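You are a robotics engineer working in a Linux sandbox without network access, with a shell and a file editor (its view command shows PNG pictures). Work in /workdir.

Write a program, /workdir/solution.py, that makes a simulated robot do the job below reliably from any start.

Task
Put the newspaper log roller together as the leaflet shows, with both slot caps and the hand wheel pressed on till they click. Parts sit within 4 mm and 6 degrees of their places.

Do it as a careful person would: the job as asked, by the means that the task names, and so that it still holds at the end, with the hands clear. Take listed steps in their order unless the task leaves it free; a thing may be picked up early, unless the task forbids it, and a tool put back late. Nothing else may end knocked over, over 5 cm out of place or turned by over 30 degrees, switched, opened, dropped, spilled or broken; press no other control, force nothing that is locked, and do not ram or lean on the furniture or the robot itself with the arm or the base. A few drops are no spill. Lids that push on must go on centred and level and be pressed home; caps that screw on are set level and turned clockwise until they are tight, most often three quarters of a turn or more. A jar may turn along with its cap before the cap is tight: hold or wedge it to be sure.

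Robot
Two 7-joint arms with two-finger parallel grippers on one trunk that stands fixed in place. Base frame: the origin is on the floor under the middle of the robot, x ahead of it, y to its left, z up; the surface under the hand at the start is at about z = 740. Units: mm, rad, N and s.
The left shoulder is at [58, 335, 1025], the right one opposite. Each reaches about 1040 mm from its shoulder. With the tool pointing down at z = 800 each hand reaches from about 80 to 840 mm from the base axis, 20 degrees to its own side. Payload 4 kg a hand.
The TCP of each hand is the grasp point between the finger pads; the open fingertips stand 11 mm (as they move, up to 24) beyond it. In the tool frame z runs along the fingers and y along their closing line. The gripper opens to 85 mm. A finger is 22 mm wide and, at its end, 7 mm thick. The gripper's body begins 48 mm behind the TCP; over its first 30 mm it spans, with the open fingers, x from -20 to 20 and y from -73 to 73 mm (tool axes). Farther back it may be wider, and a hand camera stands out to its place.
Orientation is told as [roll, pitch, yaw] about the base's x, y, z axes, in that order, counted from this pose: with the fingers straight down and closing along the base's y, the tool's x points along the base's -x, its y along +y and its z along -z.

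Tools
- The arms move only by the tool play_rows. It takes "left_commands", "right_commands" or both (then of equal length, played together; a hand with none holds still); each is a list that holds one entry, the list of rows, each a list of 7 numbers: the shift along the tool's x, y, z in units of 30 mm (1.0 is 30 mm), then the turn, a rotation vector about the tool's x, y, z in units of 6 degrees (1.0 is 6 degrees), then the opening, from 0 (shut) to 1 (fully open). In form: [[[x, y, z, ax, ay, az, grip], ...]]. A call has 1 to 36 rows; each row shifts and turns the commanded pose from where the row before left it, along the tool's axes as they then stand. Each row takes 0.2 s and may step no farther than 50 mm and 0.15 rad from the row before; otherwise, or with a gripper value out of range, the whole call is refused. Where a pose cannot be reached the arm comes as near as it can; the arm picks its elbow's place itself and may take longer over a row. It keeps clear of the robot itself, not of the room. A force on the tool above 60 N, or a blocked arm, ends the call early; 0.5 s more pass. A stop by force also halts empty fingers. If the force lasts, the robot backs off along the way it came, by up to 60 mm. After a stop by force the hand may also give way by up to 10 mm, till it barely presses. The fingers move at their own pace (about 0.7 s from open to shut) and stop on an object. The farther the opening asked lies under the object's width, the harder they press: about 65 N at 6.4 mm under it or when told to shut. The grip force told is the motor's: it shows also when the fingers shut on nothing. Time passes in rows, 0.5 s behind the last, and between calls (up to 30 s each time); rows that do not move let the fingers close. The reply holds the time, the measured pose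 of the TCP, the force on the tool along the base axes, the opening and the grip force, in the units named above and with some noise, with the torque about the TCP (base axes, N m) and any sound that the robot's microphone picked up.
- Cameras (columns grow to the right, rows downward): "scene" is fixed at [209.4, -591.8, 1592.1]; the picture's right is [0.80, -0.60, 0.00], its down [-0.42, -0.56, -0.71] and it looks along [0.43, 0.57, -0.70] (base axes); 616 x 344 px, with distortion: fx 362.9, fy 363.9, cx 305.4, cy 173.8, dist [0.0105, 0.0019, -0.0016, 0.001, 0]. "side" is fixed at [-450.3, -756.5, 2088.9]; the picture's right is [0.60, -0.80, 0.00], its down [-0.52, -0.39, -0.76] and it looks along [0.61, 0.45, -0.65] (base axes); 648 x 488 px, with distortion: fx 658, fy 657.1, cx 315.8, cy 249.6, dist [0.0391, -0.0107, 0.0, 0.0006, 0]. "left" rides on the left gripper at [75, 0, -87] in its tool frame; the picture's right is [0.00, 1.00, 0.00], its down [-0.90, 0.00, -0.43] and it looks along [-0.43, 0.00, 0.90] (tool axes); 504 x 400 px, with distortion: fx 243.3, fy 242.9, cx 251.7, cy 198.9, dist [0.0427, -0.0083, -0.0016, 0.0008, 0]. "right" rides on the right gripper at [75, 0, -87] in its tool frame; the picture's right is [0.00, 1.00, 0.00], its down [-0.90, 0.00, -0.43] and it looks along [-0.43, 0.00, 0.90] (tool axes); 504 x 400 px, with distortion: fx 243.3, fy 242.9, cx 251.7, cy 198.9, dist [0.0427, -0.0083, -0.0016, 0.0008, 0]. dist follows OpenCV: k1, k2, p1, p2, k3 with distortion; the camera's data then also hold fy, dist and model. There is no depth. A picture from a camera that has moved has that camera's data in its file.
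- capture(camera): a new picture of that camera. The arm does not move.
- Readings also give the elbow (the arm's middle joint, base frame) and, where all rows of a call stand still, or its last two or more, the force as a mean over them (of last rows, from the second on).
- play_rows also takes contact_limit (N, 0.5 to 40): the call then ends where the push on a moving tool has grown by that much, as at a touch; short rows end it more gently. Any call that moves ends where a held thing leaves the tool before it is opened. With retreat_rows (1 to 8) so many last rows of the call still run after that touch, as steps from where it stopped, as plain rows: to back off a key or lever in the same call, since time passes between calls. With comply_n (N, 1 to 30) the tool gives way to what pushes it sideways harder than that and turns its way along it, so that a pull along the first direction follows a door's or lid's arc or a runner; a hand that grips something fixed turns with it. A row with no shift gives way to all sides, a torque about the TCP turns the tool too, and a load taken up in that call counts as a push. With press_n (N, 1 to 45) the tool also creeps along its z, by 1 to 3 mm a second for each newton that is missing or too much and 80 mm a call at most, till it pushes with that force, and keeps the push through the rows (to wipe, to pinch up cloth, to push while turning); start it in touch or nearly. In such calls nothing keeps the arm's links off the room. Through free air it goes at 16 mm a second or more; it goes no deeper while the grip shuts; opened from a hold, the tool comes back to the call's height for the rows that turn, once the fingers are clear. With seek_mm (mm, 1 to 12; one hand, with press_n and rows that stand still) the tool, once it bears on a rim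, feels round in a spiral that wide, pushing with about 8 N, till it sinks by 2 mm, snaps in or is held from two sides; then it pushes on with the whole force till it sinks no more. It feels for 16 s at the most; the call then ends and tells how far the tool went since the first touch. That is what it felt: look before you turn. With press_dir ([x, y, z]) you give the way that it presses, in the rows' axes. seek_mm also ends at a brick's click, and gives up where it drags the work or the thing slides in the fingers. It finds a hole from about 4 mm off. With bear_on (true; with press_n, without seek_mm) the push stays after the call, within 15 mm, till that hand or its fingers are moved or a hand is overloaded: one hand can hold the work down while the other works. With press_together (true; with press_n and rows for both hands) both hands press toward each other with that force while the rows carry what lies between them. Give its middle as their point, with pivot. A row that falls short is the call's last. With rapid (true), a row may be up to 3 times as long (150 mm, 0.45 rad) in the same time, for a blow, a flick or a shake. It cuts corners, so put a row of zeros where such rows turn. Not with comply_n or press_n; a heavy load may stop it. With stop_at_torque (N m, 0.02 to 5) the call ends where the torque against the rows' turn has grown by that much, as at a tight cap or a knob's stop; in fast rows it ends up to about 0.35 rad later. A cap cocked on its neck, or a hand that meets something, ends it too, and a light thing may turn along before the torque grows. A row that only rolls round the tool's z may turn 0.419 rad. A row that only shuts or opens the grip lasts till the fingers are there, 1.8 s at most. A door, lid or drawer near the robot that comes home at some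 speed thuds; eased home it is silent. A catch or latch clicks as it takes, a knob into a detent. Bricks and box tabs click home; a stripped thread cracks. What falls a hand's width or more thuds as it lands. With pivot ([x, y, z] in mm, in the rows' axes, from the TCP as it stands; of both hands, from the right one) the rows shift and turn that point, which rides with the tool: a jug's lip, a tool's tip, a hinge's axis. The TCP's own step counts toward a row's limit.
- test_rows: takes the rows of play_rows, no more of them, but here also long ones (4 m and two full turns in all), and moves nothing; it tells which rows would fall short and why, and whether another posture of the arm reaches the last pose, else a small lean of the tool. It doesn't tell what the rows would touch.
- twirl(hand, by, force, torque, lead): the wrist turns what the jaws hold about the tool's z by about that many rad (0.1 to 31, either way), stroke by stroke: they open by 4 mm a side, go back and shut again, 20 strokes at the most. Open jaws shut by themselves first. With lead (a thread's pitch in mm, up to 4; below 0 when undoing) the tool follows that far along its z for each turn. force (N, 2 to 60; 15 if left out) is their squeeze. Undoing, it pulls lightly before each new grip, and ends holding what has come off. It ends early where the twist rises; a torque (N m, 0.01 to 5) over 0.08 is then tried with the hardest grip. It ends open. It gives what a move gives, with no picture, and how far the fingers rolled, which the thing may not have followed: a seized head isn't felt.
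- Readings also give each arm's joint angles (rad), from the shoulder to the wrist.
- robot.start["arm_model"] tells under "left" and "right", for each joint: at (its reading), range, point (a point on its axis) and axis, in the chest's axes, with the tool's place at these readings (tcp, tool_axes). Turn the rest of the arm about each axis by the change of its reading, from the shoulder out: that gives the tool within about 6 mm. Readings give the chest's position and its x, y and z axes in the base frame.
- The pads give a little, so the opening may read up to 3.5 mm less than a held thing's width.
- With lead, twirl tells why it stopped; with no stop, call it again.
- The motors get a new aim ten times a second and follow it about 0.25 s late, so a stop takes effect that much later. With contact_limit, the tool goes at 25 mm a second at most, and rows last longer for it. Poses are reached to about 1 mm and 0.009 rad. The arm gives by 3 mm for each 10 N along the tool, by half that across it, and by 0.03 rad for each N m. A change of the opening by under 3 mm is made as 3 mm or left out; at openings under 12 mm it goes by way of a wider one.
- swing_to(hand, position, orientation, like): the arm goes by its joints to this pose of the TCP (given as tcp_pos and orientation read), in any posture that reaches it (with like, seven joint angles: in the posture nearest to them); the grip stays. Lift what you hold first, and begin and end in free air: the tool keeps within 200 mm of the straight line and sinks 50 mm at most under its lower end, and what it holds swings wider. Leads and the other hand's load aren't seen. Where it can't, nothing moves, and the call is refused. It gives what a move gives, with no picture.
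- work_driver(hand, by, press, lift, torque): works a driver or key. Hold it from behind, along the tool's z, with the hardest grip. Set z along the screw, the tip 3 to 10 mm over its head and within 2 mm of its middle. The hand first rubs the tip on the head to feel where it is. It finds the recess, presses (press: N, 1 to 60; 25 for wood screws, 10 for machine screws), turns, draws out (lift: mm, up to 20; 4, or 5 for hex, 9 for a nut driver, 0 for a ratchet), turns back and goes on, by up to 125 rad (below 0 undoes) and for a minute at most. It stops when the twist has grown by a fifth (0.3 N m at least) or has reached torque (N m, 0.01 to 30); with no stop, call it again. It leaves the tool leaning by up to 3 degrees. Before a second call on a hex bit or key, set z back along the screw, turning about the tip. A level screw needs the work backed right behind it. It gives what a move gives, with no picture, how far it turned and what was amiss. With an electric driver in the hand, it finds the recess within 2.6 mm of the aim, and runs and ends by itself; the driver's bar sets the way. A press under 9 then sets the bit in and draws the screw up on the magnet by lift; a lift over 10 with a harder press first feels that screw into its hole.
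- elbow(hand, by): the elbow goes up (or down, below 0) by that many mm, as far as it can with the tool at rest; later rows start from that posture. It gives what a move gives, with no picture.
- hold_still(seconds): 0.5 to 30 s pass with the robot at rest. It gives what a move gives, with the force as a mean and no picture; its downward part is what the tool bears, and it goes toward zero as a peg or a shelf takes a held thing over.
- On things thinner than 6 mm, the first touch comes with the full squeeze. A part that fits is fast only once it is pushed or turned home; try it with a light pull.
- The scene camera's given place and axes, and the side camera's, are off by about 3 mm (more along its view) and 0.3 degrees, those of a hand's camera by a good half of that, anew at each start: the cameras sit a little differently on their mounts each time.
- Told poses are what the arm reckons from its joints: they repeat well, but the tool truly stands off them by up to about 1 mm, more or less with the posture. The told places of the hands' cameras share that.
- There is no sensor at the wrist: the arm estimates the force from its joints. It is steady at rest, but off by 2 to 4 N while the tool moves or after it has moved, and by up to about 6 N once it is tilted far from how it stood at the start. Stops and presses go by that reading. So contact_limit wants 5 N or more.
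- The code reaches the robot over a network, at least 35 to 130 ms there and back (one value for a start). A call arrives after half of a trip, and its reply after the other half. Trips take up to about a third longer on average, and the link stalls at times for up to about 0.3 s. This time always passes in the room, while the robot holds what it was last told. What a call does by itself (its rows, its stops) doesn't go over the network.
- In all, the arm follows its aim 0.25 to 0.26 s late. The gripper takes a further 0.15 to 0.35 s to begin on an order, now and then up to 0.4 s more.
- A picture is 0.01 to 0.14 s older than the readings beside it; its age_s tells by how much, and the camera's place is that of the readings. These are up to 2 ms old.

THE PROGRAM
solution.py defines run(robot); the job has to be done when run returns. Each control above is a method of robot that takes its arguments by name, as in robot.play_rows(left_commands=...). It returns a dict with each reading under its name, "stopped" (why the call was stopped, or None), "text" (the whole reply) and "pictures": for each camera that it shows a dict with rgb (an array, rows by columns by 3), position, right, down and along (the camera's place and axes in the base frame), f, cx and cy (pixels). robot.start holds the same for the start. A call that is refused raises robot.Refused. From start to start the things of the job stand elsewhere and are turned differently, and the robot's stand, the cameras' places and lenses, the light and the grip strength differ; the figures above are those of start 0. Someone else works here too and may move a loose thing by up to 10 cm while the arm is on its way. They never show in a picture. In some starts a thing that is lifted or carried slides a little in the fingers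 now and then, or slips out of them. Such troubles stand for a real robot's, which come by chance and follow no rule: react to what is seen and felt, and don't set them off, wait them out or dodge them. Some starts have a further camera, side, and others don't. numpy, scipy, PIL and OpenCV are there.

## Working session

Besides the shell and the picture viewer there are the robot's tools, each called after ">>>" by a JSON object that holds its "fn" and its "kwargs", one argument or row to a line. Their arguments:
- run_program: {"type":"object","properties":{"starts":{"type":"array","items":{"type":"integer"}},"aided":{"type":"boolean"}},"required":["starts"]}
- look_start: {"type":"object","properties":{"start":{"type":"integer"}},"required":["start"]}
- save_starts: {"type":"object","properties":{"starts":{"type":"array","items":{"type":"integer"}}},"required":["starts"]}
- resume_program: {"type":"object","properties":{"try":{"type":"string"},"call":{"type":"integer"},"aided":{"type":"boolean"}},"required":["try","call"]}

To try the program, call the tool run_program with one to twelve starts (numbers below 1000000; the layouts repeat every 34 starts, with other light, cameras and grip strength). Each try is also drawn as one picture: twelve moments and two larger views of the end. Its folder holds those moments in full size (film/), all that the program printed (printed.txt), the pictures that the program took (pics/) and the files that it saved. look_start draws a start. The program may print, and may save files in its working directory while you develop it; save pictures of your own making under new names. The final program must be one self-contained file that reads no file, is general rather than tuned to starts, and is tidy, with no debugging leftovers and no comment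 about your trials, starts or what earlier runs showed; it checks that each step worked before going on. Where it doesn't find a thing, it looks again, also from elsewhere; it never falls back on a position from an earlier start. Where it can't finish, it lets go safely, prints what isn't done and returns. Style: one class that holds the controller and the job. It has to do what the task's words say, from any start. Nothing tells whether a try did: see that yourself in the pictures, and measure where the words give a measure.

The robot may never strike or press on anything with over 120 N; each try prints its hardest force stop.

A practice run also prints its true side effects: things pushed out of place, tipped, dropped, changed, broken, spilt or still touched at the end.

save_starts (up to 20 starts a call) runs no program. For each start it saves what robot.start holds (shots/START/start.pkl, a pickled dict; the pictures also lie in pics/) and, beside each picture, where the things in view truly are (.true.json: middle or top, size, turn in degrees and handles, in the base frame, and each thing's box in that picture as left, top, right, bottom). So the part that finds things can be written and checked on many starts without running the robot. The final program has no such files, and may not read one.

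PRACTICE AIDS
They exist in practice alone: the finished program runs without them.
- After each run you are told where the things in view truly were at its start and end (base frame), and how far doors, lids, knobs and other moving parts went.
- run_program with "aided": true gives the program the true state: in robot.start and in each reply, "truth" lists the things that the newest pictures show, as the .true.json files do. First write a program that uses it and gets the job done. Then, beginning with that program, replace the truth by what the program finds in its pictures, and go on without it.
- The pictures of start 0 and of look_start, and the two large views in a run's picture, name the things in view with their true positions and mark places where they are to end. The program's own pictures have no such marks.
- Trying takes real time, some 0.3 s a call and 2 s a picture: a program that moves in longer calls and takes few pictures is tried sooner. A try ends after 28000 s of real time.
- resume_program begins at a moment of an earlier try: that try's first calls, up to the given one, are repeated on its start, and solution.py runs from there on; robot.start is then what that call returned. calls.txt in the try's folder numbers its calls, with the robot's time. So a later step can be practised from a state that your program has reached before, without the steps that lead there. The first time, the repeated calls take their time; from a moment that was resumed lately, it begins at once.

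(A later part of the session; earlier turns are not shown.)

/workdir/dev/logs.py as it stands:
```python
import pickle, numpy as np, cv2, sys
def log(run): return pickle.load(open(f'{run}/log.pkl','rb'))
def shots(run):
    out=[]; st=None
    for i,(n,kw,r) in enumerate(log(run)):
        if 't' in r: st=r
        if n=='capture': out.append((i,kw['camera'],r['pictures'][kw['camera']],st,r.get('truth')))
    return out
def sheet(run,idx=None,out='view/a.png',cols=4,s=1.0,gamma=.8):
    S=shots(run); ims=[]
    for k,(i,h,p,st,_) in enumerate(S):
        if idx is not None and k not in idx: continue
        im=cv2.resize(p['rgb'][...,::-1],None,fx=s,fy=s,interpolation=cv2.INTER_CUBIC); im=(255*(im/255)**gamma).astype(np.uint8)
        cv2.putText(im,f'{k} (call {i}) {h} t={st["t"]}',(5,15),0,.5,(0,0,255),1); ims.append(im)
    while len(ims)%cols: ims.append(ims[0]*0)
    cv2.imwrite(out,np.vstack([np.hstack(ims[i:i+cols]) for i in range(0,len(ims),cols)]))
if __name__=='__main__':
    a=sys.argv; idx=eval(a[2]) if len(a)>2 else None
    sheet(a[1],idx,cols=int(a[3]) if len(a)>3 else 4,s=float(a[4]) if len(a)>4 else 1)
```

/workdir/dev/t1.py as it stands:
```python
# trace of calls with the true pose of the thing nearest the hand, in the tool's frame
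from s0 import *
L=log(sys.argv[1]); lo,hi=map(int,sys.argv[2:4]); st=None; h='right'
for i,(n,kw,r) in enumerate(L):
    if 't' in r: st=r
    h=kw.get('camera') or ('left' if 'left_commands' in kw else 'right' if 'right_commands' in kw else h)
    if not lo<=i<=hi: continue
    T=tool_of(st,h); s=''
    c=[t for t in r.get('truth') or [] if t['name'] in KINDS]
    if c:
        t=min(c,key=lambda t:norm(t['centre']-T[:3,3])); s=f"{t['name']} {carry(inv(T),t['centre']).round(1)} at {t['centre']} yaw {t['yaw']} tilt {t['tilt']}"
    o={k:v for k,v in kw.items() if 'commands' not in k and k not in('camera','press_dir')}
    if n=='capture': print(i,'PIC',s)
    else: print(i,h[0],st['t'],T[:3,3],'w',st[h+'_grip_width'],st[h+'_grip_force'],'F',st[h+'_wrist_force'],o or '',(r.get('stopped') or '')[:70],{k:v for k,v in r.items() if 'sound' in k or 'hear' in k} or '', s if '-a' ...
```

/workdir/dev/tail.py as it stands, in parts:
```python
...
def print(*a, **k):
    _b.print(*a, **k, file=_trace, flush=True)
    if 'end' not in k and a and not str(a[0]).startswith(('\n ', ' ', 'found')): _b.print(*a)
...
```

>>> {"fn": "run_program", "kwargs": {
  "starts": [13,14,15,16,17,18,19,20,21,22],
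  "aided": true
}}

```text
start 13: the program ran to its end; ended at 416 s after 235 calls; force stops 0; side effects: none; picture: runs/020_start13/film.png
truly, at the start (base frame, mm): side cheek middle [703.0, 381.0, 808.0], turned -82.0 degrees; side cheek middle [710.0, 330.0, 808.0], turned -82.0 degrees; water trough middle [686.0, 192.0, 754.0], turned -14.0 degrees; feed board middle [810.0, 360.0, 746.0], turned -81.0 degrees; winding spindle middle [647.0, -260.0, 759.0], turned -104.0 degrees; pressure roller middle [621.0, -311.0, 764.0], turned -104.0 degrees; slot cap middle [541.0, 63.0, 748.0], turned 36.0 degrees; slot cap middle [548.0, 349.0, 748.0], turned 112.0 degrees; hand wheel middle [630.0, -445.0, 772.0], turned 1.0 degrees; shaft rest middle [628.0, -284.0, 752.0], turned -104.0 degrees; cheek holder middle [706.0, 355.0, 753.0], turned -82.0 degrees; wheel rest middle [630.0, -452.0, 749.0], turned -89.0 degrees
truly, at the end (base frame, mm): side cheek middle [690.0, 63.0, 818.0], turned -90.0 degrees; side cheek middle [690.0, -162.0, 818.0], turned -90.0 degrees; water trough middle [689.0, -49.0, 772.0], turned -90.0 degrees; feed board middle [630.0, -50.0, 809.0], turned -90.0 degrees; winding spindle middle [690.0, -63.0, 820.0], turned 180.0 degrees; pressure roller middle [689.0, -50.0, 847.0], turned 0.0 degrees; slot cap middle [690.0, -162.0, 876.0], turned -90.0 degrees; slot cap middle [690.0, 63.0, 876.0], turned 90.0 degrees; hand wheel middle [690.0, -200.0, 820.0], turned 0.0 degrees; wheel rest middle [630.0, -452.0, 749.0], turned -89.0 degrees
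The log roller is put together.
cpu 78.2 calls 236 pictures 60

start 14: the program ran to its end; ended at 755 s after 362 calls; force stops 0; side effects: none; picture: runs/020_start14/film.png
truly, at the start (base frame, mm): side cheek middle [811.0, 423.0, 808.0], turned -84.0 degrees; side cheek middle [816.0, 371.0, 808.0], turned -84.0 degrees; water trough middle [575.0, 223.0, 754.0], turned 179.0 degrees; feed board middle [510.0, 507.0, 746.0], turned -8.0 degrees; winding spindle middle [615.0, -220.0, 759.0], turned -102.0 degrees; pressure roller middle [591.0, -272.0, 764.0], turned -102.0 degrees; slot cap middle [758.0, 159.0, 748.0], turned 142.0 degrees; slot cap middle [616.0, 351.0, 748.0], turned 11.0 degrees; hand wheel middle [617.0, -416.0, 772.0], turned -10.0 degrees; shaft rest middle [597.0, -244.0, 752.0], turned -102.0 degrees; wheel rest middle [616.0, -423.0, 749.0], turned -100.0 degrees
truly, at the end (base frame, mm): side cheek middle [640.0, 112.0, 818.0], turned -90.0 degrees; side cheek middle [640.0, -125.0, 818.0], turned -90.0 degrees; water trough middle [640.0, 0.0, 772.0], turned 90.0 degrees; feed board middle [580.0, 0.0, 809.0], turned -90.0 degrees; winding spindle middle [640.0, -16.0, 820.0], turned 180.0 degrees; pressure roller middle [640.0, -2.0, 847.0], turned 0.0 degrees; slot cap middle [640.0, -116.0, 875.0], turned 90.0 degrees; slot cap middle [640.0, 112.0, 876.0], turned 90.0 degrees; hand wheel middle [640.0, -153.0, 821.0], turned -2.0 degrees; wheel rest middle [617.0, -423.0, 749.0], turned -100.0 degrees
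the slot cap has left the fingers; looking again
the feed board has left the fingers; looking again
The log roller is put together.
cpu 78.5 calls 363 pictures 98

start 15: the program ran to its end; ended at 502 s after 256 calls; force stops 0; side effects: none; picture: runs/020_start15/film.png
truly, at the start (base frame, mm): side cheek middle [729.0, 466.0, 808.0], turned -90.0 degrees; side cheek middle [729.0, 414.0, 808.0], turned -90.0 degrees; water trough middle [852.0, 394.0, 754.0], turned -85.0 degrees; feed board middle [679.0, 316.0, 746.0], turned -26.0 degrees; winding spindle middle [684.0, -155.0, 759.0], turned -81.0 degrees; pressure roller middle [679.0, -212.0, 764.0], turned -81.0 degrees; slot cap middle [594.0, 449.0, 748.0], turned 58.0 degrees; slot cap middle [559.0, 521.0, 748.0], turned -112.0 degrees; hand wheel middle [590.0, -342.0, 772.0], turned -18.0 degrees; shaft rest middle [675.0, -184.0, 752.0], turned -81.0 degrees; wheel rest middle [587.0, -349.0, 749.0], turned -108.0 degrees
truly, at the end (base frame, mm): side cheek middle [690.0, 162.0, 818.0], turned -90.0 degrees; side cheek middle [690.0, -63.0, 818.0], turned -90.0 degrees; water trough middle [690.0, 50.0, 772.0], turned 90.0 degrees; feed board middle [630.0, 50.0, 809.0], turned -90.0 degrees; winding spindle middle [690.0, 36.0, 820.0], turned -180.0 degrees; pressure roller middle [690.0, 49.0, 846.0], turned 0.0 degrees; slot cap middle [690.0, -64.0, 876.0], turned 90.0 degrees; slot cap middle [690.0, 162.0, 876.0], turned -90.0 degrees; hand wheel middle [691.0, -101.0, 820.0], turned 0.0 degrees; wheel rest middle [588.0, -349.0, 749.0], turned -108.0 degrees
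The log roller is put together.
cpu 69.4 calls 257 pictures 63

start 16: the program ran to its end; ended at 486 s after 270 calls; force stops 0; side effects: none; picture: runs/020_start16/film.png
truly, at the start (base frame, mm): side cheek middle [560.0, 458.0, 808.0], turned -60.0 degrees; side cheek middle [586.0, 413.0, 808.0], turned -60.0 degrees; water trough middle [649.0, 205.0, 754.0], turned -5.0 degrees; feed board middle [412.0, 218.0, 746.0], turned 102.0 degrees; winding spindle middle [691.0, -246.0, 759.0], turned -90.0 degrees; pressure roller middle [678.0, -302.0, 764.0], turned -90.0 degrees; slot cap middle [639.0, 293.0, 748.0], turned -69.0 degrees; slot cap middle [797.0, 101.0, 748.0], turned -167.0 degrees; hand wheel middle [627.0, -394.0, 772.0], turned -3.0 degrees; cheek holder middle [573.0, 435.0, 753.0], turned -60.0 degrees; shaft rest middle [678.0, -274.0, 752.0], turned -90.0 degrees
truly, at the end (base frame, mm): side cheek middle [640.0, 113.0, 818.0], turned -90.0 degrees; side cheek middle [640.0, -112.0, 818.0], turned -90.0 degrees; water trough middle [641.0, 0.0, 772.0], turned -90.0 degrees; feed board middle [580.0, 0.0, 809.0], turned 90.0 degrees; winding spindle middle [640.0, -14.0, 820.0], turned 180.0 degrees; pressure roller middle [640.0, 0.0, 846.0], turned 0.0 degrees; slot cap middle [640.0, -112.0, 876.0], turned -90.0 degrees; slot cap middle [640.0, 114.0, 876.0], turned -90.0 degrees; hand wheel middle [640.0, -151.0, 820.0], turned 0.0 degrees; cheek holder middle [573.0, 435.0, 753.0], turned -60.0 degrees; wheel rest middle [628.0, -401.0, 749.0], turned -92.0 degrees
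the slot cap is no longer where it was; looking again
The log roller is put together.
cpu 68.8 calls 271 pictures 71

start 17: the program ran to its end; ended at 485 s after 255 calls; force stops 0; side effects: none; picture: runs/020_start17/film.png
truly, at the start (base frame, mm): side cheek middle [555.0, 449.0, 808.0], turned -67.0 degrees; side cheek middle [575.0, 401.0, 808.0], turned -67.0 degrees; water trough middle [756.0, 158.0, 754.0], turned 93.0 degrees; feed board middle [451.0, 284.0, 746.0], turned 22.0 degrees; winding spindle middle [609.0, -220.0, 759.0], turned -97.0 degrees; pressure roller middle [589.0, -274.0, 764.0], turned -97.0 degrees; slot cap middle [476.0, -8.0, 748.0], turned 135.0 degrees; slot cap middle [821.0, 293.0, 748.0], turned -128.0 degrees; hand wheel middle [701.0, -385.0, 772.0], turned 0.0 degrees; shaft rest middle [592.0, -246.0, 752.0], turned -97.0 degrees; cheek holder middle [565.0, 425.0, 753.0], turned -67.0 degrees; wheel rest middle [701.0, -392.0, 749.0], turned -90.0 degrees
truly, at the end (base frame, mm): side cheek middle [640.0, 112.0, 818.0], turned -90.0 degrees; side cheek middle [640.0, -112.0, 818.0], turned -90.0 degrees; water trough middle [639.0, -2.0, 775.0], turned 90.0 degrees; feed board middle [580.0, 0.0, 809.0], turned -90.0 degrees; winding spindle middle [640.0, -14.0, 820.0], turned 180.0 degrees; pressure roller middle [640.0, 0.0, 846.0], turned 0.0 degrees; slot cap middle [640.0, -112.0, 876.0], turned 90.0 degrees; slot cap middle [640.0, 112.0, 876.0], turned -90.0 degrees; hand wheel middle [640.0, -151.0, 820.0], turned 0.0 degrees; cheek holder middle [564.0, 427.0, 753.0], turned -66.0 degrees
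The log roller is put together.
cpu 76.9 calls 256 pictures 61

start 18: the program ran to its end; ended at 615 s after 321 calls; force stops 0; side effects: none; picture: runs/020_start18/film.png
truly, at the start (base frame, mm): side cheek middle [610.0, 353.0, 808.0], turned -71.0 degrees; side cheek middle [627.0, 304.0, 808.0], turned -71.0 degrees; water trough middle [413.0, -48.0, 754.0], turned 115.0 degrees; feed board middle [429.0, 191.0, 746.0], turned 108.0 degrees; winding spindle middle [652.0, -324.0, 759.0], turned -94.0 degrees; pressure roller middle [635.0, -379.0, 764.0], turned -94.0 degrees; slot cap middle [777.0, 286.0, 748.0], turned -38.0 degrees; slot cap middle [721.0, 102.0, 748.0], turned -81.0 degrees; hand wheel middle [550.0, -469.0, 772.0], turned 36.0 degrees; shaft rest middle [637.0, -351.0, 752.0], turned -94.0 degrees; wheel rest middle [554.0, -475.0, 749.0], turned -54.0 degrees; cheek holder middle [619.0, 328.0, 753.0], turned -71.0 degrees
truly, at the end (base frame, mm): side cheek middle [640.0, 12.0, 818.0], turned -90.0 degrees; side cheek middle [640.0, -212.0, 818.0], turned -90.0 degrees; water trough middle [640.0, -100.0, 772.0], turned 90.0 degrees; feed board middle [580.0, -99.0, 809.0], turned 90.0 degrees; winding spindle middle [640.0, -114.0, 820.0], turned -180.0 degrees; pressure roller middle [640.0, -101.0, 846.0], turned 0.0 degrees; slot cap middle [640.0, 12.0, 876.0], turned -90.0 degrees; slot cap middle [640.0, -212.0, 876.0], turned -90.0 degrees; hand wheel middle [641.0, -251.0, 820.0], turned 0.0 degrees; wheel rest middle [554.0, -475.0, 749.0], turned -54.0 degrees
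the feed board does not sit right; looking again
the hand wheel is no longer where it was; looking again
The log roller is put together.
cpu 72.6 calls 322 pictures 89

start 19: the program crashed; ended at 742 s after 385 calls; force stops 0; side effects: none; picture: runs/020_start19/film.png
truly, at the start (base frame, mm): side cheek middle [703.0, 413.0, 808.0], turned -84.0 degrees; side cheek middle [708.0, 361.0, 808.0], turned -84.0 degrees; water trough middle [590.0, 185.0, 754.0], turned 29.0 degrees; feed board middle [656.0, 525.0, 746.0], turned 157.0 degrees; winding spindle middle [693.0, -198.0, 759.0], turned -93.0 degrees; pressure roller middle [677.0, -253.0, 764.0], turned -93.0 degrees; slot cap middle [452.0, 348.0, 748.0], turned 64.0 degrees; slot cap middle [758.0, 278.0, 748.0], turned 161.0 degrees; hand wheel middle [805.0, -374.0, 772.0], turned 7.0 degrees; shaft rest middle [678.0, -225.0, 752.0], turned -93.0 degrees
truly, at the end (base frame, mm): side cheek middle [690.0, 112.0, 818.0], turned -90.0 degrees; side cheek middle [690.0, -112.0, 818.0], turned -90.0 degrees; water trough middle [689.0, 0.0, 772.0], turned -90.0 degrees; feed board middle [561.0, 30.0, 746.0], turned 94.0 degrees; winding spindle middle [690.0, -12.0, 820.0], turned -180.0 degrees; pressure roller middle [689.0, -1.0, 846.0], turned 0.0 degrees; slot cap middle [690.0, 113.0, 876.0], turned 90.0 degrees; slot cap middle [690.0, -112.0, 876.0], turned 90.0 degrees; hand wheel middle [805.0, -374.0, 772.0], turned 7.0 degrees; shaft rest middle [678.0, -225.0, 752.0], turned -93.0 degrees; cheek holder middle [705.0, 387.0, 753.0], turned -84.0 degrees
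the feed board has left the fingers; looking again
the feed board has left the fingers; looking again
the feed board has left the fingers; looking again
the feed board is no longer where it was; looking again
the left hand did not arrive (None); looking again
the left hand did not arrive (None); looking again
the left hand did not arrive (None); looking again
the left hand did not arrive (None); looking again
the left hand did not arrive (None); looking again
the left hand did not arrive (None); looking again
the left hand did not arrive (None); looking again
the left hand did not arrive (None); looking again
Stopped: the feed board could not be fitted. Not fitted: feed board, hand wheel.
cpu 92.3 calls 386 pictures 115
Traceback (most recent call last):
  File "solution.py", line 1456, in run
    try: _run(rec)
         ~~~~^^^^^
  File "solution.py", line 1398, in run
    Assembler(robot).run()
    ~~~~~~~~~~~~~~~~~~~~^^
  File "solution.py", line 1389, in run
    self.let_go() #dbg
    ~~~~~~~~~~~^^
  File "solution.py", line 1340, in let_go
    self.release()
    ~~~~~~~~~~~~^^
  File "solution.py", line 1330, in release
    self.draw_off()
    ~~~~~~~~~~~~~^^
  File "solution.py", line 1324, in draw_off
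    self.go(within_reach(self.shoulders[self.hand], shifted(self.aims[self.hand], UP * rise)), step=step)
    ~~~~~~~^^^^^^^^^^^^^^^^^^^^^^^^^^^^^^^^^^^^^^^^^^^^^^^^^^^^^^^^^^^^^^^^^^^^^^^^^^^^^^^^^^^^^^^^^^^^^^
  File "solution.py", line 1030, in go
    raise RuntimeError(f'the {self.hand} hand did not arrive ({stopped})')
RuntimeError: the left hand did not arrive (None)

start 20: the program ran to its end; ended at 460 s after 243 calls; force stops 0; side effects: none; picture: runs/020_start20/film.png
truly, at the start (base frame, mm): side cheek middle [835.0, 457.0, 808.0], turned -111.0 degrees; side cheek middle [817.0, 408.0, 808.0], turned -111.0 degrees; water trough middle [421.0, 115.0, 754.0], turned 49.0 degrees; feed board middle [455.0, 489.0, 746.0], turned 54.0 degrees; winding spindle middle [588.0, -157.0, 759.0], turned -80.0 degrees; pressure roller middle [585.0, -214.0, 764.0], turned -80.0 degrees; slot cap middle [584.0, 258.0, 748.0], turned -135.0 degrees; slot cap middle [457.0, 248.0, 748.0], turned -178.0 degrees; hand wheel middle [561.0, -352.0, 772.0], turned -23.0 degrees; shaft rest middle [580.0, -187.0, 752.0], turned -80.0 degrees; wheel rest middle [558.0, -358.0, 749.0], turned -113.0 degrees
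truly, at the end (base frame, mm): side cheek middle [640.0, 162.0, 818.0], turned -90.0 degrees; side cheek middle [640.0, -62.0, 818.0], turned -90.0 degrees; water trough middle [640.0, 50.0, 772.0], turned 90.0 degrees; feed board middle [580.0, 50.0, 809.0], turned -90.0 degrees; winding spindle middle [640.0, 36.0, 820.0], turned 180.0 degrees; pressure roller middle [640.0, 48.0, 847.0], turned 0.0 degrees; slot cap middle [640.0, 162.0, 876.0], turned -90.0 degrees; slot cap middle [640.0, -63.0, 876.0], turned 90.0 degrees; hand wheel middle [640.0, -101.0, 820.0], turned 0.0 degrees; wheel rest middle [559.0, -359.0, 749.0], turned -113.0 degrees
The log roller is put together.
cpu 71.9 calls 244 pictures 60

start 21: the program ran to its end; ended at 904 s after 493 calls; force stops 0; side effects: none; picture: runs/020_start21/film.png
truly, at the start (base frame, mm): side cheek middle [767.0, 433.0, 808.0], turned -75.0 degrees; side cheek middle [781.0, 382.0, 808.0], turned -75.0 degrees; water trough middle [524.0, 215.0, 754.0], turned -146.0 degrees; feed board middle [851.0, 241.0, 746.0], turned 149.0 degrees; winding spindle middle [671.0, -235.0, 759.0], turned -93.0 degrees; pressure roller middle [655.0, -290.0, 764.0], turned -93.0 degrees; slot cap middle [471.0, 50.0, 748.0], turned 139.0 degrees; slot cap middle [560.0, 469.0, 748.0], turned -32.0 degrees; hand wheel middle [613.0, -387.0, 772.0], turned 5.0 degrees; shaft rest middle [657.0, -262.0, 752.0], turned -93.0 degrees
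truly, at the end (base frame, mm): side cheek middle [640.0, 112.0, 818.0], turned -90.0 degrees; side cheek middle [640.0, -112.0, 818.0], turned -90.0 degrees; water trough middle [640.0, 0.0, 772.0], turned 90.0 degrees; feed board middle [580.0, 0.0, 809.0], turned -90.0 degrees; winding spindle middle [641.0, -13.0, 820.0], turned -180.0 degrees; pressure roller middle [640.0, 0.0, 846.0], turned 0.0 degrees; slot cap middle [640.0, -112.0, 876.0], turned 90.0 degrees; slot cap middle [640.0, 112.0, 876.0], turned -90.0 degrees; hand wheel middle [613.0, -387.0, 772.0], turned 5.0 degrees; wheel rest middle [613.0, -394.0, 749.0], turned -85.0 degrees
the feed board has left the fingers; looking again
the hand wheel is no longer where it was; looking again
the hand wheel is no longer where it was; looking again
the hand wheel is no longer where it was; looking again
the hand wheel is no longer where it was; looking again
the hand wheel is no longer where it was; looking again
the hand wheel is no longer where it was; looking again
the hand wheel is no longer where it was; looking again
the hand wheel is no longer where it was; looking again
Stopped: the hand wheel could not be fitted. Not fitted: hand wheel.
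cpu 91.5 calls 494 pictures 160

start 22: the program ran to its end; ended at 678 s after 345 calls; force stops 0; side effects: none; picture: runs/020_start22/film.png
truly, at the start (base frame, mm): side cheek middle [808.0, 367.0, 808.0], turned -60.0 degrees; side cheek middle [834.0, 322.0, 808.0], turned -60.0 degrees; water trough middle [647.0, 206.0, 754.0], turned -1.0 degrees; feed board middle [619.0, 280.0, 746.0], turned 179.0 degrees; winding spindle middle [560.0, -236.0, 759.0], turned -89.0 degrees; pressure roller middle [549.0, -292.0, 764.0], turned -89.0 degrees; slot cap middle [510.0, 91.0, 748.0], turned 112.0 degrees; slot cap middle [510.0, 425.0, 748.0], turned 166.0 degrees; hand wheel middle [734.0, -394.0, 772.0], turned -30.0 degrees; shaft rest middle [548.0, -264.0, 752.0], turned -89.0 degrees
truly, at the end (base frame, mm): side cheek middle [640.0, -112.0, 818.0], turned -90.0 degrees; side cheek middle [954.0, 354.0, 746.0], turned 46.0 degrees; water trough middle [641.0, 1.0, 772.0], turned -90.0 degrees; feed board middle [619.0, 280.0, 746.0], turned 179.0 degrees; winding spindle middle [560.0, -236.0, 759.0], turned -89.0 degrees; pressure roller middle [549.0, -292.0, 764.0], turned -89.0 degrees; slot cap middle [510.0, 91.0, 748.0], turned 112.0 degrees; slot cap middle [510.0, 425.0, 748.0], turned 166.0 degrees; hand wheel middle [734.0, -394.0, 772.0], turned -30.0 degrees; shaft rest middle [548.0, -264.0, 752.0], turned -89.0 degrees
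the side cheek does not go home; looking again
there is no way to take the side cheek up; looking again
there is no way to take the side cheek up; looking again
there is no way to take the side cheek up; looking again
there is no way to take the side cheek up; looking again
there is no way to take the side cheek up; looking again
there is no way to take the side cheek up; looking again
there is no way to take the side cheek up; looking again
Stopped: the side cheek could not be fitted. Not fitted: side cheek, winding spindle, pressure roller, slot cap, slot cap, feed board, hand wheel.
cpu 108.0 calls 346 pictures 123
```

```bash
cd /workdir; python3 dev/ev.py 020; python3 dev/sl.py 020; cut -c1-260 runs/020_start14/trace.txt
```

```text
020_start13 t=416 worst=1.4 trough [-1, 1, 0] | seeks 0 pushes 0 troubles 0 
020_start14 t=755 worst=13.0 cheek [0, -13, 0] t9 spindle [0, -2, 0] t90 roller [0, -2, 0] t90 cap [0, -4, -1] t9 wheel [0, -2, 1] t90 | seeks 6 pushes 7 troubles 2 
020_start15 t=502 worst=2.0 roller [0, -1, -1] t90 cap [0, -2, 0] | seeks 3 pushes 3 troubles 0 
020_start16 t=486 worst=2.0 cap [0, 2, 0] | seeks 1 pushes 2 troubles 1 
020_start17 t=485 worst=3.7 trough [-1, -2, 3] t2 | seeks 4 pushes 6 troubles 0 
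020_start18 t=615 worst=1.4 roller [0, -1, -1] t90 | seeks 4 pushes 5 troubles 2 
020_start19 t=742 worst=255.5 spindle [0, 2, 0] t90 roller [-1, -1, -1] t90 board [-69, 30, -63] wheel [115, -223, -48] t90 | seeks 3 pushes 4 troubles 12 STOPPED
020_start20 t=460 worst=2.0 roller [0, -2, 0] t90 | seeks 2 pushes 3 troubles 0 
020_start21 t=904 worst=242.3 spindle [1, 1, 0] t90 wheel [-27, -236, -48] t90 | seeks 2 pushes 2 troubles 9 STOPPED
020_start22 t=678 worst=316.9 trough [1, 1, 0] cheek [0, -224, 0] spindle [-80, -222, -61] t90 roller [-91, -292, -83] t90 cap [-130, 203, -128] cap [-130, -21, -128] board [39, 280, -63] wheel [94, -243, -48] t90 | seeks 3 pushes 3 troubles 8 STOPPED
020_start13 grip 38 carries 9: 
020_start14 grip 31 carries 12: cheek@54 k1 [2, 0, -21]; cheek@64 k8 [-1, 0, 3]*; OUT:cap@144 k2 dt5.5 rise116; OUT:cap@198 k10 dt36.6 rise94; OUT:board@237 k2 dt6.5 rise25
020_start15 grip 53 carries 9: trough@44 k9 [-1, 3, -2] tilt6*
020_start16 grip 40 carries 9: 
020_start17 grip 61 carries 9: cheek@53 k2 [0, -1, -5]
020_start18 grip 34 carries 9: cheek@66 k9 [5, 0, 1] tilt8*
020_start19 grip 48 carries 10: trough@33 k2 [-3, 1, 0]; spindle@100 k2 [2, 0, -2]; OUT:board@187 k2 dt6.6 rise26; OUT:board@230 k2 dt3.6 rise25; OUT:board@273 k1 dt1.3 rise26
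020_start20 grip 40 carries 9: 
020_start21 grip 56 carries 9: OUT:board@184 k1 dt1.4 rise26; board@227 k2 [-1, -1, -5] tilt4
020_start22 grip 44 carries 3: cheek@90 k9 [-7, 0, 2] tilt10*; cheek@99 k16 [-3, 0, 2] tilt15*
found [('rough', [574.0, 223.0, 754.0], 0, 0.85), ('cheek', [812.0, 424.0, 808.0], 0, 0.84), ('cheek', [818.0, 371.0, 808.0], 0, 0.77), ('wheel', [618.0, -416.0, 772.0], 0, 0.84), ('oller', [592.0, -273.0, 764.0], 0, 0.82), ('indle', [603.0, -218.0, 759.0], 0,

  42 water trough left 2.5 55 81 [ 0. -1. 15.] [ 0.    0.1  -0.99] 1 
   seen 0.75 0.9 [1.1 0.3]   seen 0.78 0.86 [0.8 0. ]
   load [ 0.4 -0.  -0.4] [ 0.1  0.3 -0. ] 0.9 drift [-1.3  1.1 -0.7]
   load [-1.1  0.2 -0.6] [ 0.   0.3 -0.1] 0.92 drift [-1.4  0.6 -0.6]
   load [-0.5  0.2 -0.9] [ 0.   0.3 -0.2] 0.93 drift [-1.4  0.3 -0.3]
   inserted True [ 0.1 -0.3  1.2] [0.8, -0.5, 1.9] None
   sits [1.  0.7] 1.0 1.0

  102 side cheek left 6.1 12 38 [ 3.  0. 55.] [-0.31  0.   -0.95] 1 
   seen 0.72 0.91 [1.1 0.5]   seen 0.81 0.91 [0.2 0.3]
   load [-2.2  0.1  7.7] [0. 0. 0.] 0.77 drift [-0.8  0.5 -0.7]
   load [-3.   0.2 12. ] [-0.1  0.1  0. ] 0.86 drift [-0.9  0.4 -0.8]
   load [-3.3  0.2 12.1] [-0.1 -0.1  0.1] 0.78 drift [-0.9  0.6 -0.6]
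   inserted True [-0.   0.1  8.9] [0.8, 0.4, 1.6] None
   pushed [-0.  -0.1  8.9] [-0.7, 1.8, 8.8] None 
   sought [ 0.9 -0.2  6.1] [2.5, 2.1, 6.4] None 
   sits [0.8 0.4] 0.86 0.97

  156 side cheek left 4.4 12 38 [ 2.  0. 55.] [-0.21  0.   -0.98] 1 
   seen 0.75 0.94 [1.2 0.9]   seen 0.83 0.91 [0.1 0.2]
   load [ 0.1  0.2 -0.5] [0.1 0.  0.1] 0.81 drift [-0.5  0.2  0.3]
   load [ 0.1  0.1 -0.9] [ 0.1 -0.1 -0. ] 0.79 drift [-0.8  0.3  0.1]
   inserted True [-0.   0.1 18.2] [2.4, 1.0, 0.2] None
   pushed [-0.  -0.2  4.6] [1.7, 1.3, 0.1] None 
   sits [1.2 0.3] 0.92 1.0

  188 winding spindle right 3.8 22 48 [  0. -20. -15.] [0. 0. 1.] 1 
   seen 0.62 0.76 [1. 0.]   seen 0.68 0.77 [1.3 0. ]
   load [-0.1  0.8  1.5] [-0.3  0.1 -0.1] 0.91 drift [-1.2  0.3 -0. ]
   load [-0.2  0.7  1.8] [-0.2  0.1 -0.3] 0.9 drift [-1.1  0.1 -0.2]
   inserted True [-0.4  0.6 -0.6] [-1.4, -0.1, -1.7] None
   sits [1.9 0.2] 0.97 0.99

  230 pressure roller right 3.8 32 58 [  0.  19. -11.] [0.   0.1  0.99] 1 
   seen 0.77 0.95 [1.4 0.1]   seen 0.81 0.86 [0.2 0. ]
   load [-0.5  0.2  1. ] [-0.1  0.2  0.1] 0.78 drift [-0.9  0.7 -0.2]
   load [-0.1  0.3 -0.1] [-0.1 -0.   0. ] 0.77 drift [-0.8  1.2 -0.3]
   load [-0.2  0.4  0. ] [-0.1 -0.   0.1] 0.75 drift [-0.8  1.  -0.4]
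   inserted True [ 0.1 -0.3  0.5] [0.0, -0.8, -2.0] None
   sits [1.5 0.5] 0.96 0.99

  264 slot cap left 5.3 19 45 [ 5.  0. 22.] [-0.21  0.   -0.98] 1 
   seen 0.83 0.99 [0.7 2.9]   seen 0.91 1.0 [0.2 0. ]the slot cap has left the fingers; looking again
 TROUBLE 292.7 stopped in row 15 (left hand): the held thing left the tool; the commanded pose is now the measured one thud 0.0 145
found [('wheel', [618.0, -417.0, 772.0], 0, 0.81), ('board', [511.0, 506.0, 746.0], 0, 0.89), ('t cap', [617.0, 350.0, 748.0], 0, 0.88), ('t cap', [856.0, -198.0, 749.0], 1, 1.0)]

  367 slot cap right 12.0 47 73 [ 0. 17. 10.] [ 0.   -0.87 -0.5 ] 1 
   seen 0.71 1.0 [0.8 1.2]   seen 0.77 1.0 [0.2 0.1]
   load [1. 0. 0.] [-0.1 -0.1  0.1] 0.94 drift [-1.9  0.2 -0.3]
   load [ 0.7 -0.   0.1] [-0.1 -0.1  0.1] 1.0 drift [-1.9  0.7  0. ]
   inserted True [-1.2  0.4  9.6] [-0.7, -1.4, 1.5] None
   pushed [-1.1  0.8  9.6] [-2.5, -2.4, 10.8] None 
   sought [-0.9 -2.9  0.8] [-0.2, -0.4, 1.9] None  it sank and bears again, or is held fro
   pressed 22 [ 639.2 -130.2  886.7] [-1.3, -0.8, 3.8] None True
   pressed 31 [ 638.9 -131.5  861.1] [-2.4, -0.8, 4.7] snap True
   eased [  0.6  -1.7 -24.8] [-4.4, -5.6, 4.9]

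  424 slot cap left 2.9 19 45 [ 0.  0. 19.] [ 0.  0. -1.] 1 
   seen 0.83 1.0 [0.9 2.4]   seen 0.91 1.0 [0.6 0. ]
   load [-0.1  0.1  0.1] [-0.  -0.   0.1] 0.82 drift [-0.1  0.5  0.1]
   load [0.3 0.2 0.3] [-0.1 -0.   0.1] 0.95 drift [0.3 0.5 1. ]
   load [0.2 0.3 0.7] [-0.1 -0.   0.1] 0.93 drift [-0.1  0.2  0.7]
   inserted True [-0.4  0.4  8.6] [0.0, 0.6, 2.1] None
   pushed [-0.3  0.1  8.5] [-2.3, 1.2, 9.6] None 
   sought [-1.4 -4.2  0.3] [0.6, 0.4, 1.7] None it sank and bears again, or is held from
   pressed 22 [639.6 108.6 894.6] [0.7, 1.6, 2.0] snap True
   eased [ 1.4 -0.7 -0.6] [-0.6, 0.7, 3.1]

  472 feed board left 5.6 36 62 [  0. -12. -19.] [0. 0. 1.] 1 
   seen 0.83 0.99 [0.6 0.1]   seen 0.9 0.98 [0.5 0. ]the feed board has left the fingers; looking again
 TROUBLE 491.2 stopped in row 21 (left hand): the held thing left the tool; the commanded pose is now the measured one None 0.0 238
found [('wheel', [618.0, -417.0, 772.0], 0, 0.84), ('board', [417.0, 123.0, 746.0], 0, 0.92)]

  557 feed board left 2.6 36 62 [  0. -12. -19.] [0. 0. 1.] 1 
   seen 0.83 1.0 [0.5 0.1]   seen 0.9 0.98 [0.3 0.1]
   load [-0.5 -0.   0.9] [ 0. -0. -0.] 0.99 drift [-1.   0.3  0.3]
   load [-0.8  0.   0.5] [-0.  -0.1 -0. ] 0.99 drift [0.  0.5 0. ]
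   inserted True [ 0.4 -0.3 15.4] [-0.6, 2.0, 1.9] None
   pushed [ 0.3 -0.3 15.3] [-2.9, 3.8, 8.8] None 
   sought [-4.   0.7  6.7] [1.2, 1.9, 2.2] None it sank and bears again, or is held from
   eased [-0.9 -0.4 13.1] [-6.4, 3.8, 8.0]
   sits [1.9 1.4] 0.94 0.96

  603 hand wheel right 3.3 52 78 [ 0. -8.  9.] [ 0.  0. -1.] 1 
   seen 0.68 0.83 [1.3 0.3]   seen 0.71 0.73 [0.5 0.7]
   load [ 1.   0.5 -0.6] [-0.1  0.   0.2] 0.83 drift [-1.1  0.4 -0.7]
   load [ 1.1  0.5 -0.6] [-0.1  0.   0.1] 0.77 drift [-0.7 -0.5  0. ]
   inserted True [ 1.  -1.6  0.1] [0.8, -1.3, 0.9] None
   pressed 22 [ 641.5 -160.4  828.3] [0.3, -2.9, -0.2] None True
   pressed 31 [ 644.2 -155.2  828.6] [1.9, -4.1, 1.3] None True
   pressed 40 [ 666.3 -154.7  830.9] [1.2, -3.9, 0.0] None True
   pressed 40 [ 681.1 -152.9  833. ] [1.0, -1.6, 1.1] None True

   load [ 0.6  0.2 -0.5] [-0.   0.7  0. ] 0.9 drift [-0.7  0.1 -0.3]
   load [ 1.1  0.4 -0.7] [-0.1  0.2  0.1] 0.72 drift [ 0.3 -0.1  0.4]
   inserted True [ 0.3 -8.6 -0.7] [1.7, -1.2, 0.6] None
   pushed [ 1.3 -8.  -0.9] [0.2, -9.6, 2.5] None 
   sought [ 2.8 -8.5 -1. ] [0.7, -8.6, 1.3] None 

   load [0.2 0.3 0.3] [-0.1  0.1  0. ] 0.9 drift [-1.8  0.8 -1.6]
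   load [0.3 0.5 0.4] [-0.1  0.8  0.1] 0.82 drift [-0.5  0.3  0.1]
   load [ 0.7  0.3 -0.9] [-0.1  0.6  0.1] 0.88 drift [-0.7  0.2 -0.1]
   load [ 0.6  0.4 -0.7] [-0.1  0.7  0.1] 0.8 drift [-0.2 -0.2  0.3]
   inserted True [ 0.4 -9.  -0.4] [0.9, -1.5, 0.2] None
   pushed [ 0.7 -8.6 -0.3] [-1.0, -10.5, 0.8] None 
   sought [-2.3  3.8  1.5] [-0.2, -2.3, 0.8] None  it sank and bears again, or is held fro
   pressed 22 [ 640.8 -153.9  830.1] [0.2, -2.4, 1.3] snap True
   beyond 5.6 [2.1, -2.7, 0.4]
   beyond 4.9 [3.3, 0.9, 2.2]
   beyond 2.0 [2.9, 1.0, 1.7]
   beyond -0.6 [2.4, 1.0, 2.9]
   eased [-1.5 -0.6  1.2] [2.4, 1.0, 2.9]
The log roller is put together.
cpu 78.5 calls 363 pictures 98
```

```bash
cd /workdir; cat > dev/tt.py <<'E'
# changes of the true poses over a run
from s0 import *
L=log(sys.argv[1]); name=sys.argv[2]; lo,hi=(map(int,sys.argv[3:5]) if len(sys.argv)>4 else (0,9999)); seen=[]
for i,(n,kw,r) in enumerate(L):
    for t in r.get('truth') or []:
        if name in t['name'] and lo<=i<=hi:
            k=np.r_[t['centre'],t['tilt']]
            if not any(np.abs(k-q).max()<1.5 for q in seen[-3:]): seen.append(k); print(i,n[:4],t['centre'],t['yaw'],t['tilt'],end=' | ')
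E
python3 dev/tt.py runs/020_start14 cheek; echo; python3 dev/t1.py runs/020_start14 186 203 -a | cut -c1-220
```

```text
0 star [811.0, 423.0, 808.0] -84.0 0 | 0 star [816.0, 371.0, 808.0] -84.0 0 | 15 play [814.0, 397.0, 753.0] -84.0 0 | 54 play [817.0, 371.0, 812.0] -84.0 0 | 55 play [811.0, 423.0, 808.0] -84.0 0 | 55 play [644.0, -114.0, 849.0] -90.0 0 | 57 play [640.0, -112.0, 831.0] -90.0 0 | 59 play [640.0, -112.0, 835.0] -90.0 0 | 60 capt [811.0, 423.0, 808.0] -84.0 0 | 62 play [640.0, -112.0, 818.0] -90.0 0 | 71 play [814.0, 397.0, 753.0] -84.0 0 | 78 play [810.0, 422.0, 833.0] -84.0 0 | 79 play [639.0, 111.0, 868.0] -90.0 0 | 79 play [640.0, -112.0, 818.0] -90.0 0 | 79 play [814.0, 397.0, 753.0] -84.0 0 | 81 play [640.0, 111.0, 845.0] -90.0 0 | 84 play [640.0, 112.0, 835.0] -90.0 0 | 84 play [640.0, -112.0, 818.0] -90.0 0 | 84 play [814.0, 397.0, 753.0] -84.0 0 | 85 play [640.0, 111.0, 822.0] -90.0 1 | 86 play [640.0, 112.0, 818.0] -90.0 0 | 86 play [640.0, -112.0, 818.0] -90.0 0 | 86 play [814.0, 397.0, 753.0] -84.0 0 | 201 play [640.0, 114.0, 818.0] -90.0 2 | 201 play [638.0, -110.0, 838.0] -89.0 5 | 202 play [629.0, -112.0, 876.0] -93.0 17 | 203 play [640.0, 111.0, 818.0] -90.0 1 | 203 play [613.0, -124.0, 825.0] -91.0 21 | 205 play [814.0, 397.0, 753.0] -84.0 0 | 224 play [615.0, -122.0, 825.0] -93.0 22 | 225 play [640.0, 112.0, 818.0] -91.0 0 | 287 play [611.0, -120.0, 823.0] -96.0 19 | 288 play [618.0, -122.0, 825.0] -92.0 23 | 290 play [615.0, -121.0, 824.0] -93.0 21 | 291 play [640.0, 112.0, 818.0] -91.0 0 | 309 play [640.0, 114.0, 818.0] -90.0 2 | 309 play [615.0, -119.0, 824.0] -94.0 21 | 311 play [618.0, -118.0, 824.0] -93.0 22 | 312 play [634.0, -118.0, 826.0] -84.0 33 | 313 play [640.0, 114.0, 818.0] -90.0 3 | 314 play [643.0, -119.0, 826.0] -81.0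 34 | 315 play [639.0, -119.0, 826.0] -83.0 32 | 323 play [635.0, -119.0, 817.0] -91.0 15 | 324 play [640.0, 114.0, 818.0] -90.0 2 | 336 play [639.0, -119.0, 817.0] -90.0 14 | 337 play [641.0, -118.0, 817.0] -90.0 15 | 340 play [640.0, 112.0, 818.0] -90.0 0 | 340 play [640.0, -122.0, 818.0] -90.0 11 | 341 play [640.0, -125.0, 818.0] -90.0 9 | 354 play [814.0, 397.0, 753.0] -84.0 0 | 355 capt [640.0, 112.0, 818.0] -90.0 0 | 
186 r 380.6 [ 851.1 -206.8  767.1] w 46.5 30.5 F [1.1, -1.4, 0.7]    slot cap [-0.6  0.4 20.6] at [857.0, -199.0, 749.0] yaw -123.0 tilt 90
187 r 381.8 [ 851.3 -206.6  791.9] w 46.5 30.6 F [0.4, 0.6, 0.5]    slot cap [-0.7  0.4 20.2] at [857.0, -199.0, 774.0] yaw -114.0 tilt 90
188 r 390.9 [ 726.4 -214.1  872.3] w 46.5 30.6 F [-1.0, -1.2, 0.6]    slot cap [-0.9  0.4 20.3] at [726.0, -196.0, 863.0] yaw 90.0 tilt 1
189 r 392.7 [ 642.4 -130.2  929. ] w 46.5 30.8 F [-1.5, -0.4, 0.8]    slot cap [ 0.2  0.4 19.9] at [642.0, -113.0, 919.0] yaw 90.0 tilt 1
190 PIC slot cap [-0.3  0.4 20.8] at [642.0, -112.0, 919.0] yaw 90.0 tilt 1
191 r 394.3 [ 639.6 -128.3  902.8] w 46.5 30.9 F [-0.7, -0.9, 0.4]    slot cap [-0.4  0.6 19.9] at [639.0, -111.0, 893.0] yaw 90.0 tilt 1
192 PIC slot cap [-0.4  0.6 19.9] at [639.0, -111.0, 893.0] yaw 90.0 tilt 1
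193 r 396.2 [ 638.8 -127.7  903.1] w 46.5 30.6 F [-0.3, -0.6, 0.9]    slot cap [-0.3 -0.2 20.4] at [639.0, -110.0, 893.0] yaw 90.0 tilt 1
194 r 398.0 [ 638.5 -127.6  896. ] w 46.5 30.3 F [-0.7, -1.4, 1.5] {'contact_limit': 8} stopped in row 6 (right hand): the force on the tool changed by as muc  slot cap [-0.2 -0.5 20.2] at [639.0, -110.0, 886.0] yaw 90.0
195 r 399.8 [ 638.6 -127.2  896. ] w 46.5 30.2 F [-2.5, -2.4, 10.8] {'press_n': 10}   slot cap [ 0.1 -0.4 19.9] at [639.0, -110.0, 886.0] yaw 90.0 tilt 0
196 r 408.0 [ 638.8 -130.9  887.2] w 46.5 30.5 F [-0.2, -0.4, 1.9] {'press_n': 10, 'seek_mm': 4} stopped in row 2 (right hand): it sank and bears again, or is held fro  slot cap [ 0.  -0.4 20.6] at [640.0, -113.0, 877.0]
197 r 411.0 [ 639.2 -130.2  886.7] w 46.5 30.5 F [-1.3, -0.8, 3.8] {'contact_limit': 22} stopped in row 12 (right hand): the force on the tool changed by as mu  slot cap [ 0.1 -0.2 19.8] at [640.0, -113.0, 877.0] yaw 89.
198 r 417.2 [ 638.9 -131.5  861.1] w 40.8 31.1 F [-2.4, -0.8, 4.7] {'contact_limit': 31} stopped in row 27 (right hand): the held thing left the tool; the comm {'heard': 'snap'} slot cap [-22.4   0.   10. ] at [639.0, -1
199 r 418.3 [ 640.3 -129.7  861.6] w 40.0 31.2 F [-4.4, -5.6, 4.9]    slot cap [-22.9   0.2  10.6] at [640.0, -109.0, 876.0] yaw 90.0 tilt 1
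200 r 420.0 [ 640.1 -130.1  861.1] w 45.5 0.1 F [-1.5, -0.8, -0.6]    slot cap [-22.5   0.1   8.9] at [640.0, -111.0, 876.0] yaw 90.0 tilt 1
201 r 421.2 [ 641.4 -127.1  885.2] w 45.5 0.1 F [-0.3, 0.0, -4.9]    slot cap [-20.    0.2  12.7] at [641.0, -106.0, 896.0] yaw 91.0 tilt 5
202 r 422.2 [ 640.9 -127.7  930.1] w 45.5 0.3 F [-0.3, -0.9, -4.2]    slot cap [-16.2  -0.1  23.8] at [641.0, -99.0, 932.0] yaw 87.0 tilt 18
203 r 424.2 [ 640.9 -127.7  929.6] w 85.2 0.0 F [-1.0, -0.9, -0.1]    slot cap [35.9 10.8 38.3] at [631.0, -113.0, 879.0] yaw 88.0 tilt 21
```

```bash
cd /workdir; sed -n 1,60p runs/020_start22/trace.txt | cut -c1-200 | grep -v "^$" | head -48; python3 dev/tt.py runs/020_start22 "side cheek" 70 130
```

```text
found [('rough', [649.0, 206.0, 754.0], 0, 0.76), ('cheek', [835.0, 323.0, 808.0], 0, 0.86), ('cheek', [809.0, 369.0, 808.0], 0, 0.79), ('wheel', [736.0, -394.0, 772.0], 0, 0.82), ('oller', [550.0, -2
  41 water trough left 2.2 55 81 [ 0. -1. 15.] [ 0.    0.1  -0.99] 1 
   seen 0.79 0.95 [1.  0.9]   seen 0.75 0.87 [0.8 0. ]
   load [ 0.5  0.  -1. ] [ 0.1  0.1 -0.3] 0.95 drift [0.3 0.4 0.8]
   load [ 0.5  0.4 -0.6] [ 0.   0.1 -0.3] 0.92 drift [-0.6 -0.5 -0.1]
   load [ 0.4  0.1 -0.6] [ 0.1  0.1 -0.4] 0.94 drift [-0.6  0.6 -0.8]
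   load [ 0.5  0.1 -0.8] [ 0.1  0.1 -0.3] 0.94 drift [-0.3 -0.5 -0.2]
   inserted True [ 0.1 -1.2  1.5] [-3.0, -0.4, 0.9] None
   sits [0.4 0.3] 0.87 1.0
  101 side cheek left 6.1 12 38 [ 3.  0. 55.] [-0.31  0.   -0.95] 1 
   seen 0.57 0.72 [1.7 0.2]   seen 0.61 0.68 [0.6 0.2]
   load [-0.6 -0.2  0.4] [-0.  -0.  -0.1] 0.76 drift [-1.2  0.6  0.7]
   load [-1.4  0.  -0.2] [0.4 0.  0.1] 0.71 drift [-0.3 -0.5  0.4]
   load [ 0.5 -0.1  0.1] [-0.1  0.1 -0.1] 0.76 drift [-0.  -0.4  0.5]
   inserted True [ 0.5 -0.1 -1.2] [-2.5, -0.6, 1.2] None
   sits [0.2 0.3] 0.94 0.99
  136 side cheek left 4.3 12 38 [ 3.  0. 55.] [-0.31  0.   -0.95] 1 
   seen 0.6 0.76 [1.7 0.3]   seen 0.61 0.7 [0.6 0.1]
   load [0.  0.1 0.1] [-0.1  0.   0. ] 0.64 drift [-0.2 -0.5 -0.5]
   load [-1.7  0.   3.8] [-0.2 -0.  -0. ] 0.71 drift [-0.4 -0.5 -0.6]
   load [-0.8  0.2 -0.1] [-0.1 -0.   0.1] 0.64 drift [-0.3 -0.3 -0.9]
   load [ 0.8  0.1 -0.1] [-0.2  0.1  0. ] 0.67 drift [-0.4 -0.5 -0.5]
   inserted True [ 0.   0.1 21.7] [-2.4, 0.3, -0.1] None
   pushed [ 0.8 -0.3 21.6] [-2.9, 0.5, 8.3] None 
   sought [-0.6 -0.8 16.1] [-2.2, 1.1, 6.6] None 
   load [ 0.4  0.4 -0.7] [-0.4  1.7  0.1] 0.56 drift [-0.6 -0.2 -0.4]
   load [ 0.2  0.2 -0.3] [-0.2  1.   0. ] 0.49 drift [-0.  -0.5 -0.5]
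   inserted True [ 0.6 -0.9 15.4] [-1.0, -1.6, -1.0] None
   pushed [ 1.8 -1.1 15. ] [-1.9, -0.6, 8.1] None 
   sought [ 0.3 -2.4 13.3] [2.9, 1.6, 6.2] None 
   load [ 1.4  0.1 -2.2] [-0.2  1.3  0. ] 0.48 drift [-0.2 -0.1 -0.6]
   load [ 1.   0.2 -0.1] [-0.6  0.1  0. ] 0.47 drift [-0.6 -0.6 -0.8]
   load [ 1.2  0.2 -2.2] [-0.4  0.9 -0. ] 0.53 drift [-0.4 -0.6 -0.4]
   load [ 2.4 -0.1 -3.2] [-0.3  0.1 -0. ] 0.46 drift [-0.1 -0.7 -0.4]
   inserted True [ 0.3 -0.1 17. ] [-2.6, -0.6, -0.4] None
   pushed [ 0.9 -0.4 16.6] [-4.1, -0.1, 8.0] None 
   sought [ 0.6 -2.  15.6] [5.1, 2.4, 7.2] None 
the side cheek does not go home; looking again
 TROUBLE 236.4 None None 11.9 114
found [('wheel', [735.0, -394.0, 772.0], 0, 0.83), ('oller', [550.0, -292.0, 764.0], 0, 0.88), ('indle', [547.0, -237.0, 759.0], 0, 0.68), ('board', [620.0, 280.0, 746.0], 0, 0.87), ('t cap', [511.0, 
there is no way to take the side cheek up; looking again
 TROUBLE 307.9 None None 85.3 150
found [('wheel', [735.0, -394.0, 772.0], 0, 0.88), ('oller', [550.0, -292.0, 764.0], 0, 0.91), ('indle', [547.0, -236.0, 759.0], 0, 0.67), ('board', [620.0, 281.0, 746.0], 0, 0.86), ('t cap', [511.0, 
there is no way to take the side cheek up; looking again
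 TROUBLE 360.9 None None 85.3 176
found [('wheel', [734.0, -393.0, 772.0], 0, 0.86), ('oller', [550.0, -292.0, 764.0], 0, 0.87), ('indle', [547.0, -236.0, 759.0], 0, 0.67), ('board', [620.0, 281.0, 746.0], 0, 0.87), ('t cap', [510.0, 
there is no way to take the side cheek up; looking again
 TROUBLE 408.9 None None 85.3 201
70 capt [640.0, -112.0, 818.0] -90.0 0 | 70 capt [834.0, 322.0, 808.0] -60.0 0 | 78 play [834.0, 323.0, 832.0] -60.0 0 | 79 play [638.0, 113.0, 869.0] -90.0 0 | 80 capt [640.0, -112.0, 818.0] -90.0 0 | 81 play [637.0, 112.0, 843.0] -89.0 0 | 83 play [638.0, 112.0, 848.0] -90.0 0 | 88 play [636.0, 113.0, 838.0] -89.0 0 | 89 play [640.0, -112.0, 818.0] -90.0 0 | 90 play [629.0, 112.0, 834.0] -89.0 10 | 91 play [629.0, 112.0, 866.0] -89.0 9 | 92 play [630.0, 114.0, 870.0] -90.0 9 | 93 capt [640.0, -112.0, 818.0] -90.0 0 | 94 play [629.0, 113.0, 845.0] -90.0 11 | 97 play [631.0, 112.0, 834.0] -90.0 11 | 99 play [628.0, 111.0, 834.0] -90.0 15 | 100 play [640.0, -112.0, 818.0] -90.0 0 | 100 play [623.0, 109.0, 863.0] -90.0 16 | 101 play [628.0, 114.0, 873.0] -90.0 16 | 103 play [626.0, 114.0, 845.0] -90.0 16 | 104 capt [640.0, -112.0, 818.0] -90.0 0 | 105 play [627.0, 114.0, 847.0] -90.0 15 | 110 play [627.0, 112.0, 834.0] -90.0 15 | 112 play [627.0, 111.0, 834.0] -89.0 17 | 113 play [640.0, -112.0, 818.0] -90.0 0 | 113 play [621.0, 108.0, 864.0] -89.0 18 | 114 play [826.0, 317.0, 847.0] -60.0 18 | 115 play [825.0, 318.0, 820.0] -60.0 18 | 116 play [640.0, -112.0, 818.0] -90.0 0 | 116 play [936.0, 367.0, 773.0] -49.0 95 | 117 play [954.0, 354.0, 746.0] 46.0 90 | 
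```

```bash
cd /workdir; grep -A9 "water trough" runs/020_start17/trace.txt | cut -c1-200 | head -14;  grep -A9 "water trough" runs/020_start15/trace.txt | cut -c1-200| head -14; grep -h "pressed\|eased" runs/020_start18/trace.txt
```

```text
  41 water trough left 2.7 55 67 [ 0. -1. 15.] [ 0.    0.1  -0.99] 1 
   seen 0.61 0.74 [1.7 0.9]   seen 0.72 0.77 [0.7 0.8]
   load [ 0.3 -0.3  1.4] [0.1 0.3 0.2] 0.85 drift [-0.9  0.5 -0.7]
   load [ 0.2 -0.5  2.5] [ 0.1 -0.  -0. ] 0.92 drift [-1.1 -0.  -1.1]
   inserted True [ 0.7 -0.7  2.4] [0.8, -0.2, 0.4] None
   sits [0.6 1.7] 0.93 0.96

  97 side cheek left 6.0 12 38 [-2.  0. 55.] [ 0.21  0.   -0.98] 1 
   seen 0.73 0.93 [2.2 0.6]   seen 0.72 0.93 [1.4 0.4]
   load [-3.3 -0.5  7.2] [ 0.2 -0.2 -0.1] 0.86 drift [ 0.5 -0.2  1. ]
  44 water trough left 16.3 55 81 [ 0.  2. 20.] [ 0.   -0.1  -0.99] 2 
   seen 0.53 0.64 [0.9 0.6]   seen 0.67 0.72 [0.9 1.7]
   load [0.3 4.2 1. ] [15.8 -0.1  1.5] 0.77 drift [ 0.1 -0.4 -0.5]
   load [0.3 4.2 0.5] [15.8 -0.2  1.5] 0.74 drift [ 0.4 -0.3 -0.4]
   load [0.3 3.9 1.7] [15.9 -0.1  1.6] 0.73 drift [ 0.5 -0.4 -0.3]
   load [-0.   4.2 -0.1] [15.9  0.1  1.6] 0.75 drift [ 0.5 -0.3 -0.5]
   inserted False [-6.5  1.5 13.7] [0.7, 0.8, 0.9] None
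   pushed [-6.4  2.2  9.7] [1.4, 0.2, 8.7] None 
   sought [-4.4 -1.6  6.4] [3.2, -19.3, 8.7] None 

   pressed 22 [ 631.3 -211.6  898.3] [0.3, -0.4, 1.1] None True
   pressed 31 [ 631.2 -211.5  896.5] [0.4, 0.4, 0.1] snap True
   eased [ 1.5 -0.4 -1. ] [1.9, 1.3, -0.7]
   pressed 22 [638.3  11.9 895.2] [-0.4, 0.2, 1.1] snap True
   eased [ 0.4  0.4 -1.7] [2.8, -3.5, 0.1]
   eased [ 0.1 -0.  10.3] [0.4, -3.1, -3.9]
   pressed 22 [ 640.9 -253.5  829.2] [-0.8, -2.2, 1.1] snap True
   eased [ 0.4 -0.5  0. ] [0.3, 2.7, 0.6]
```

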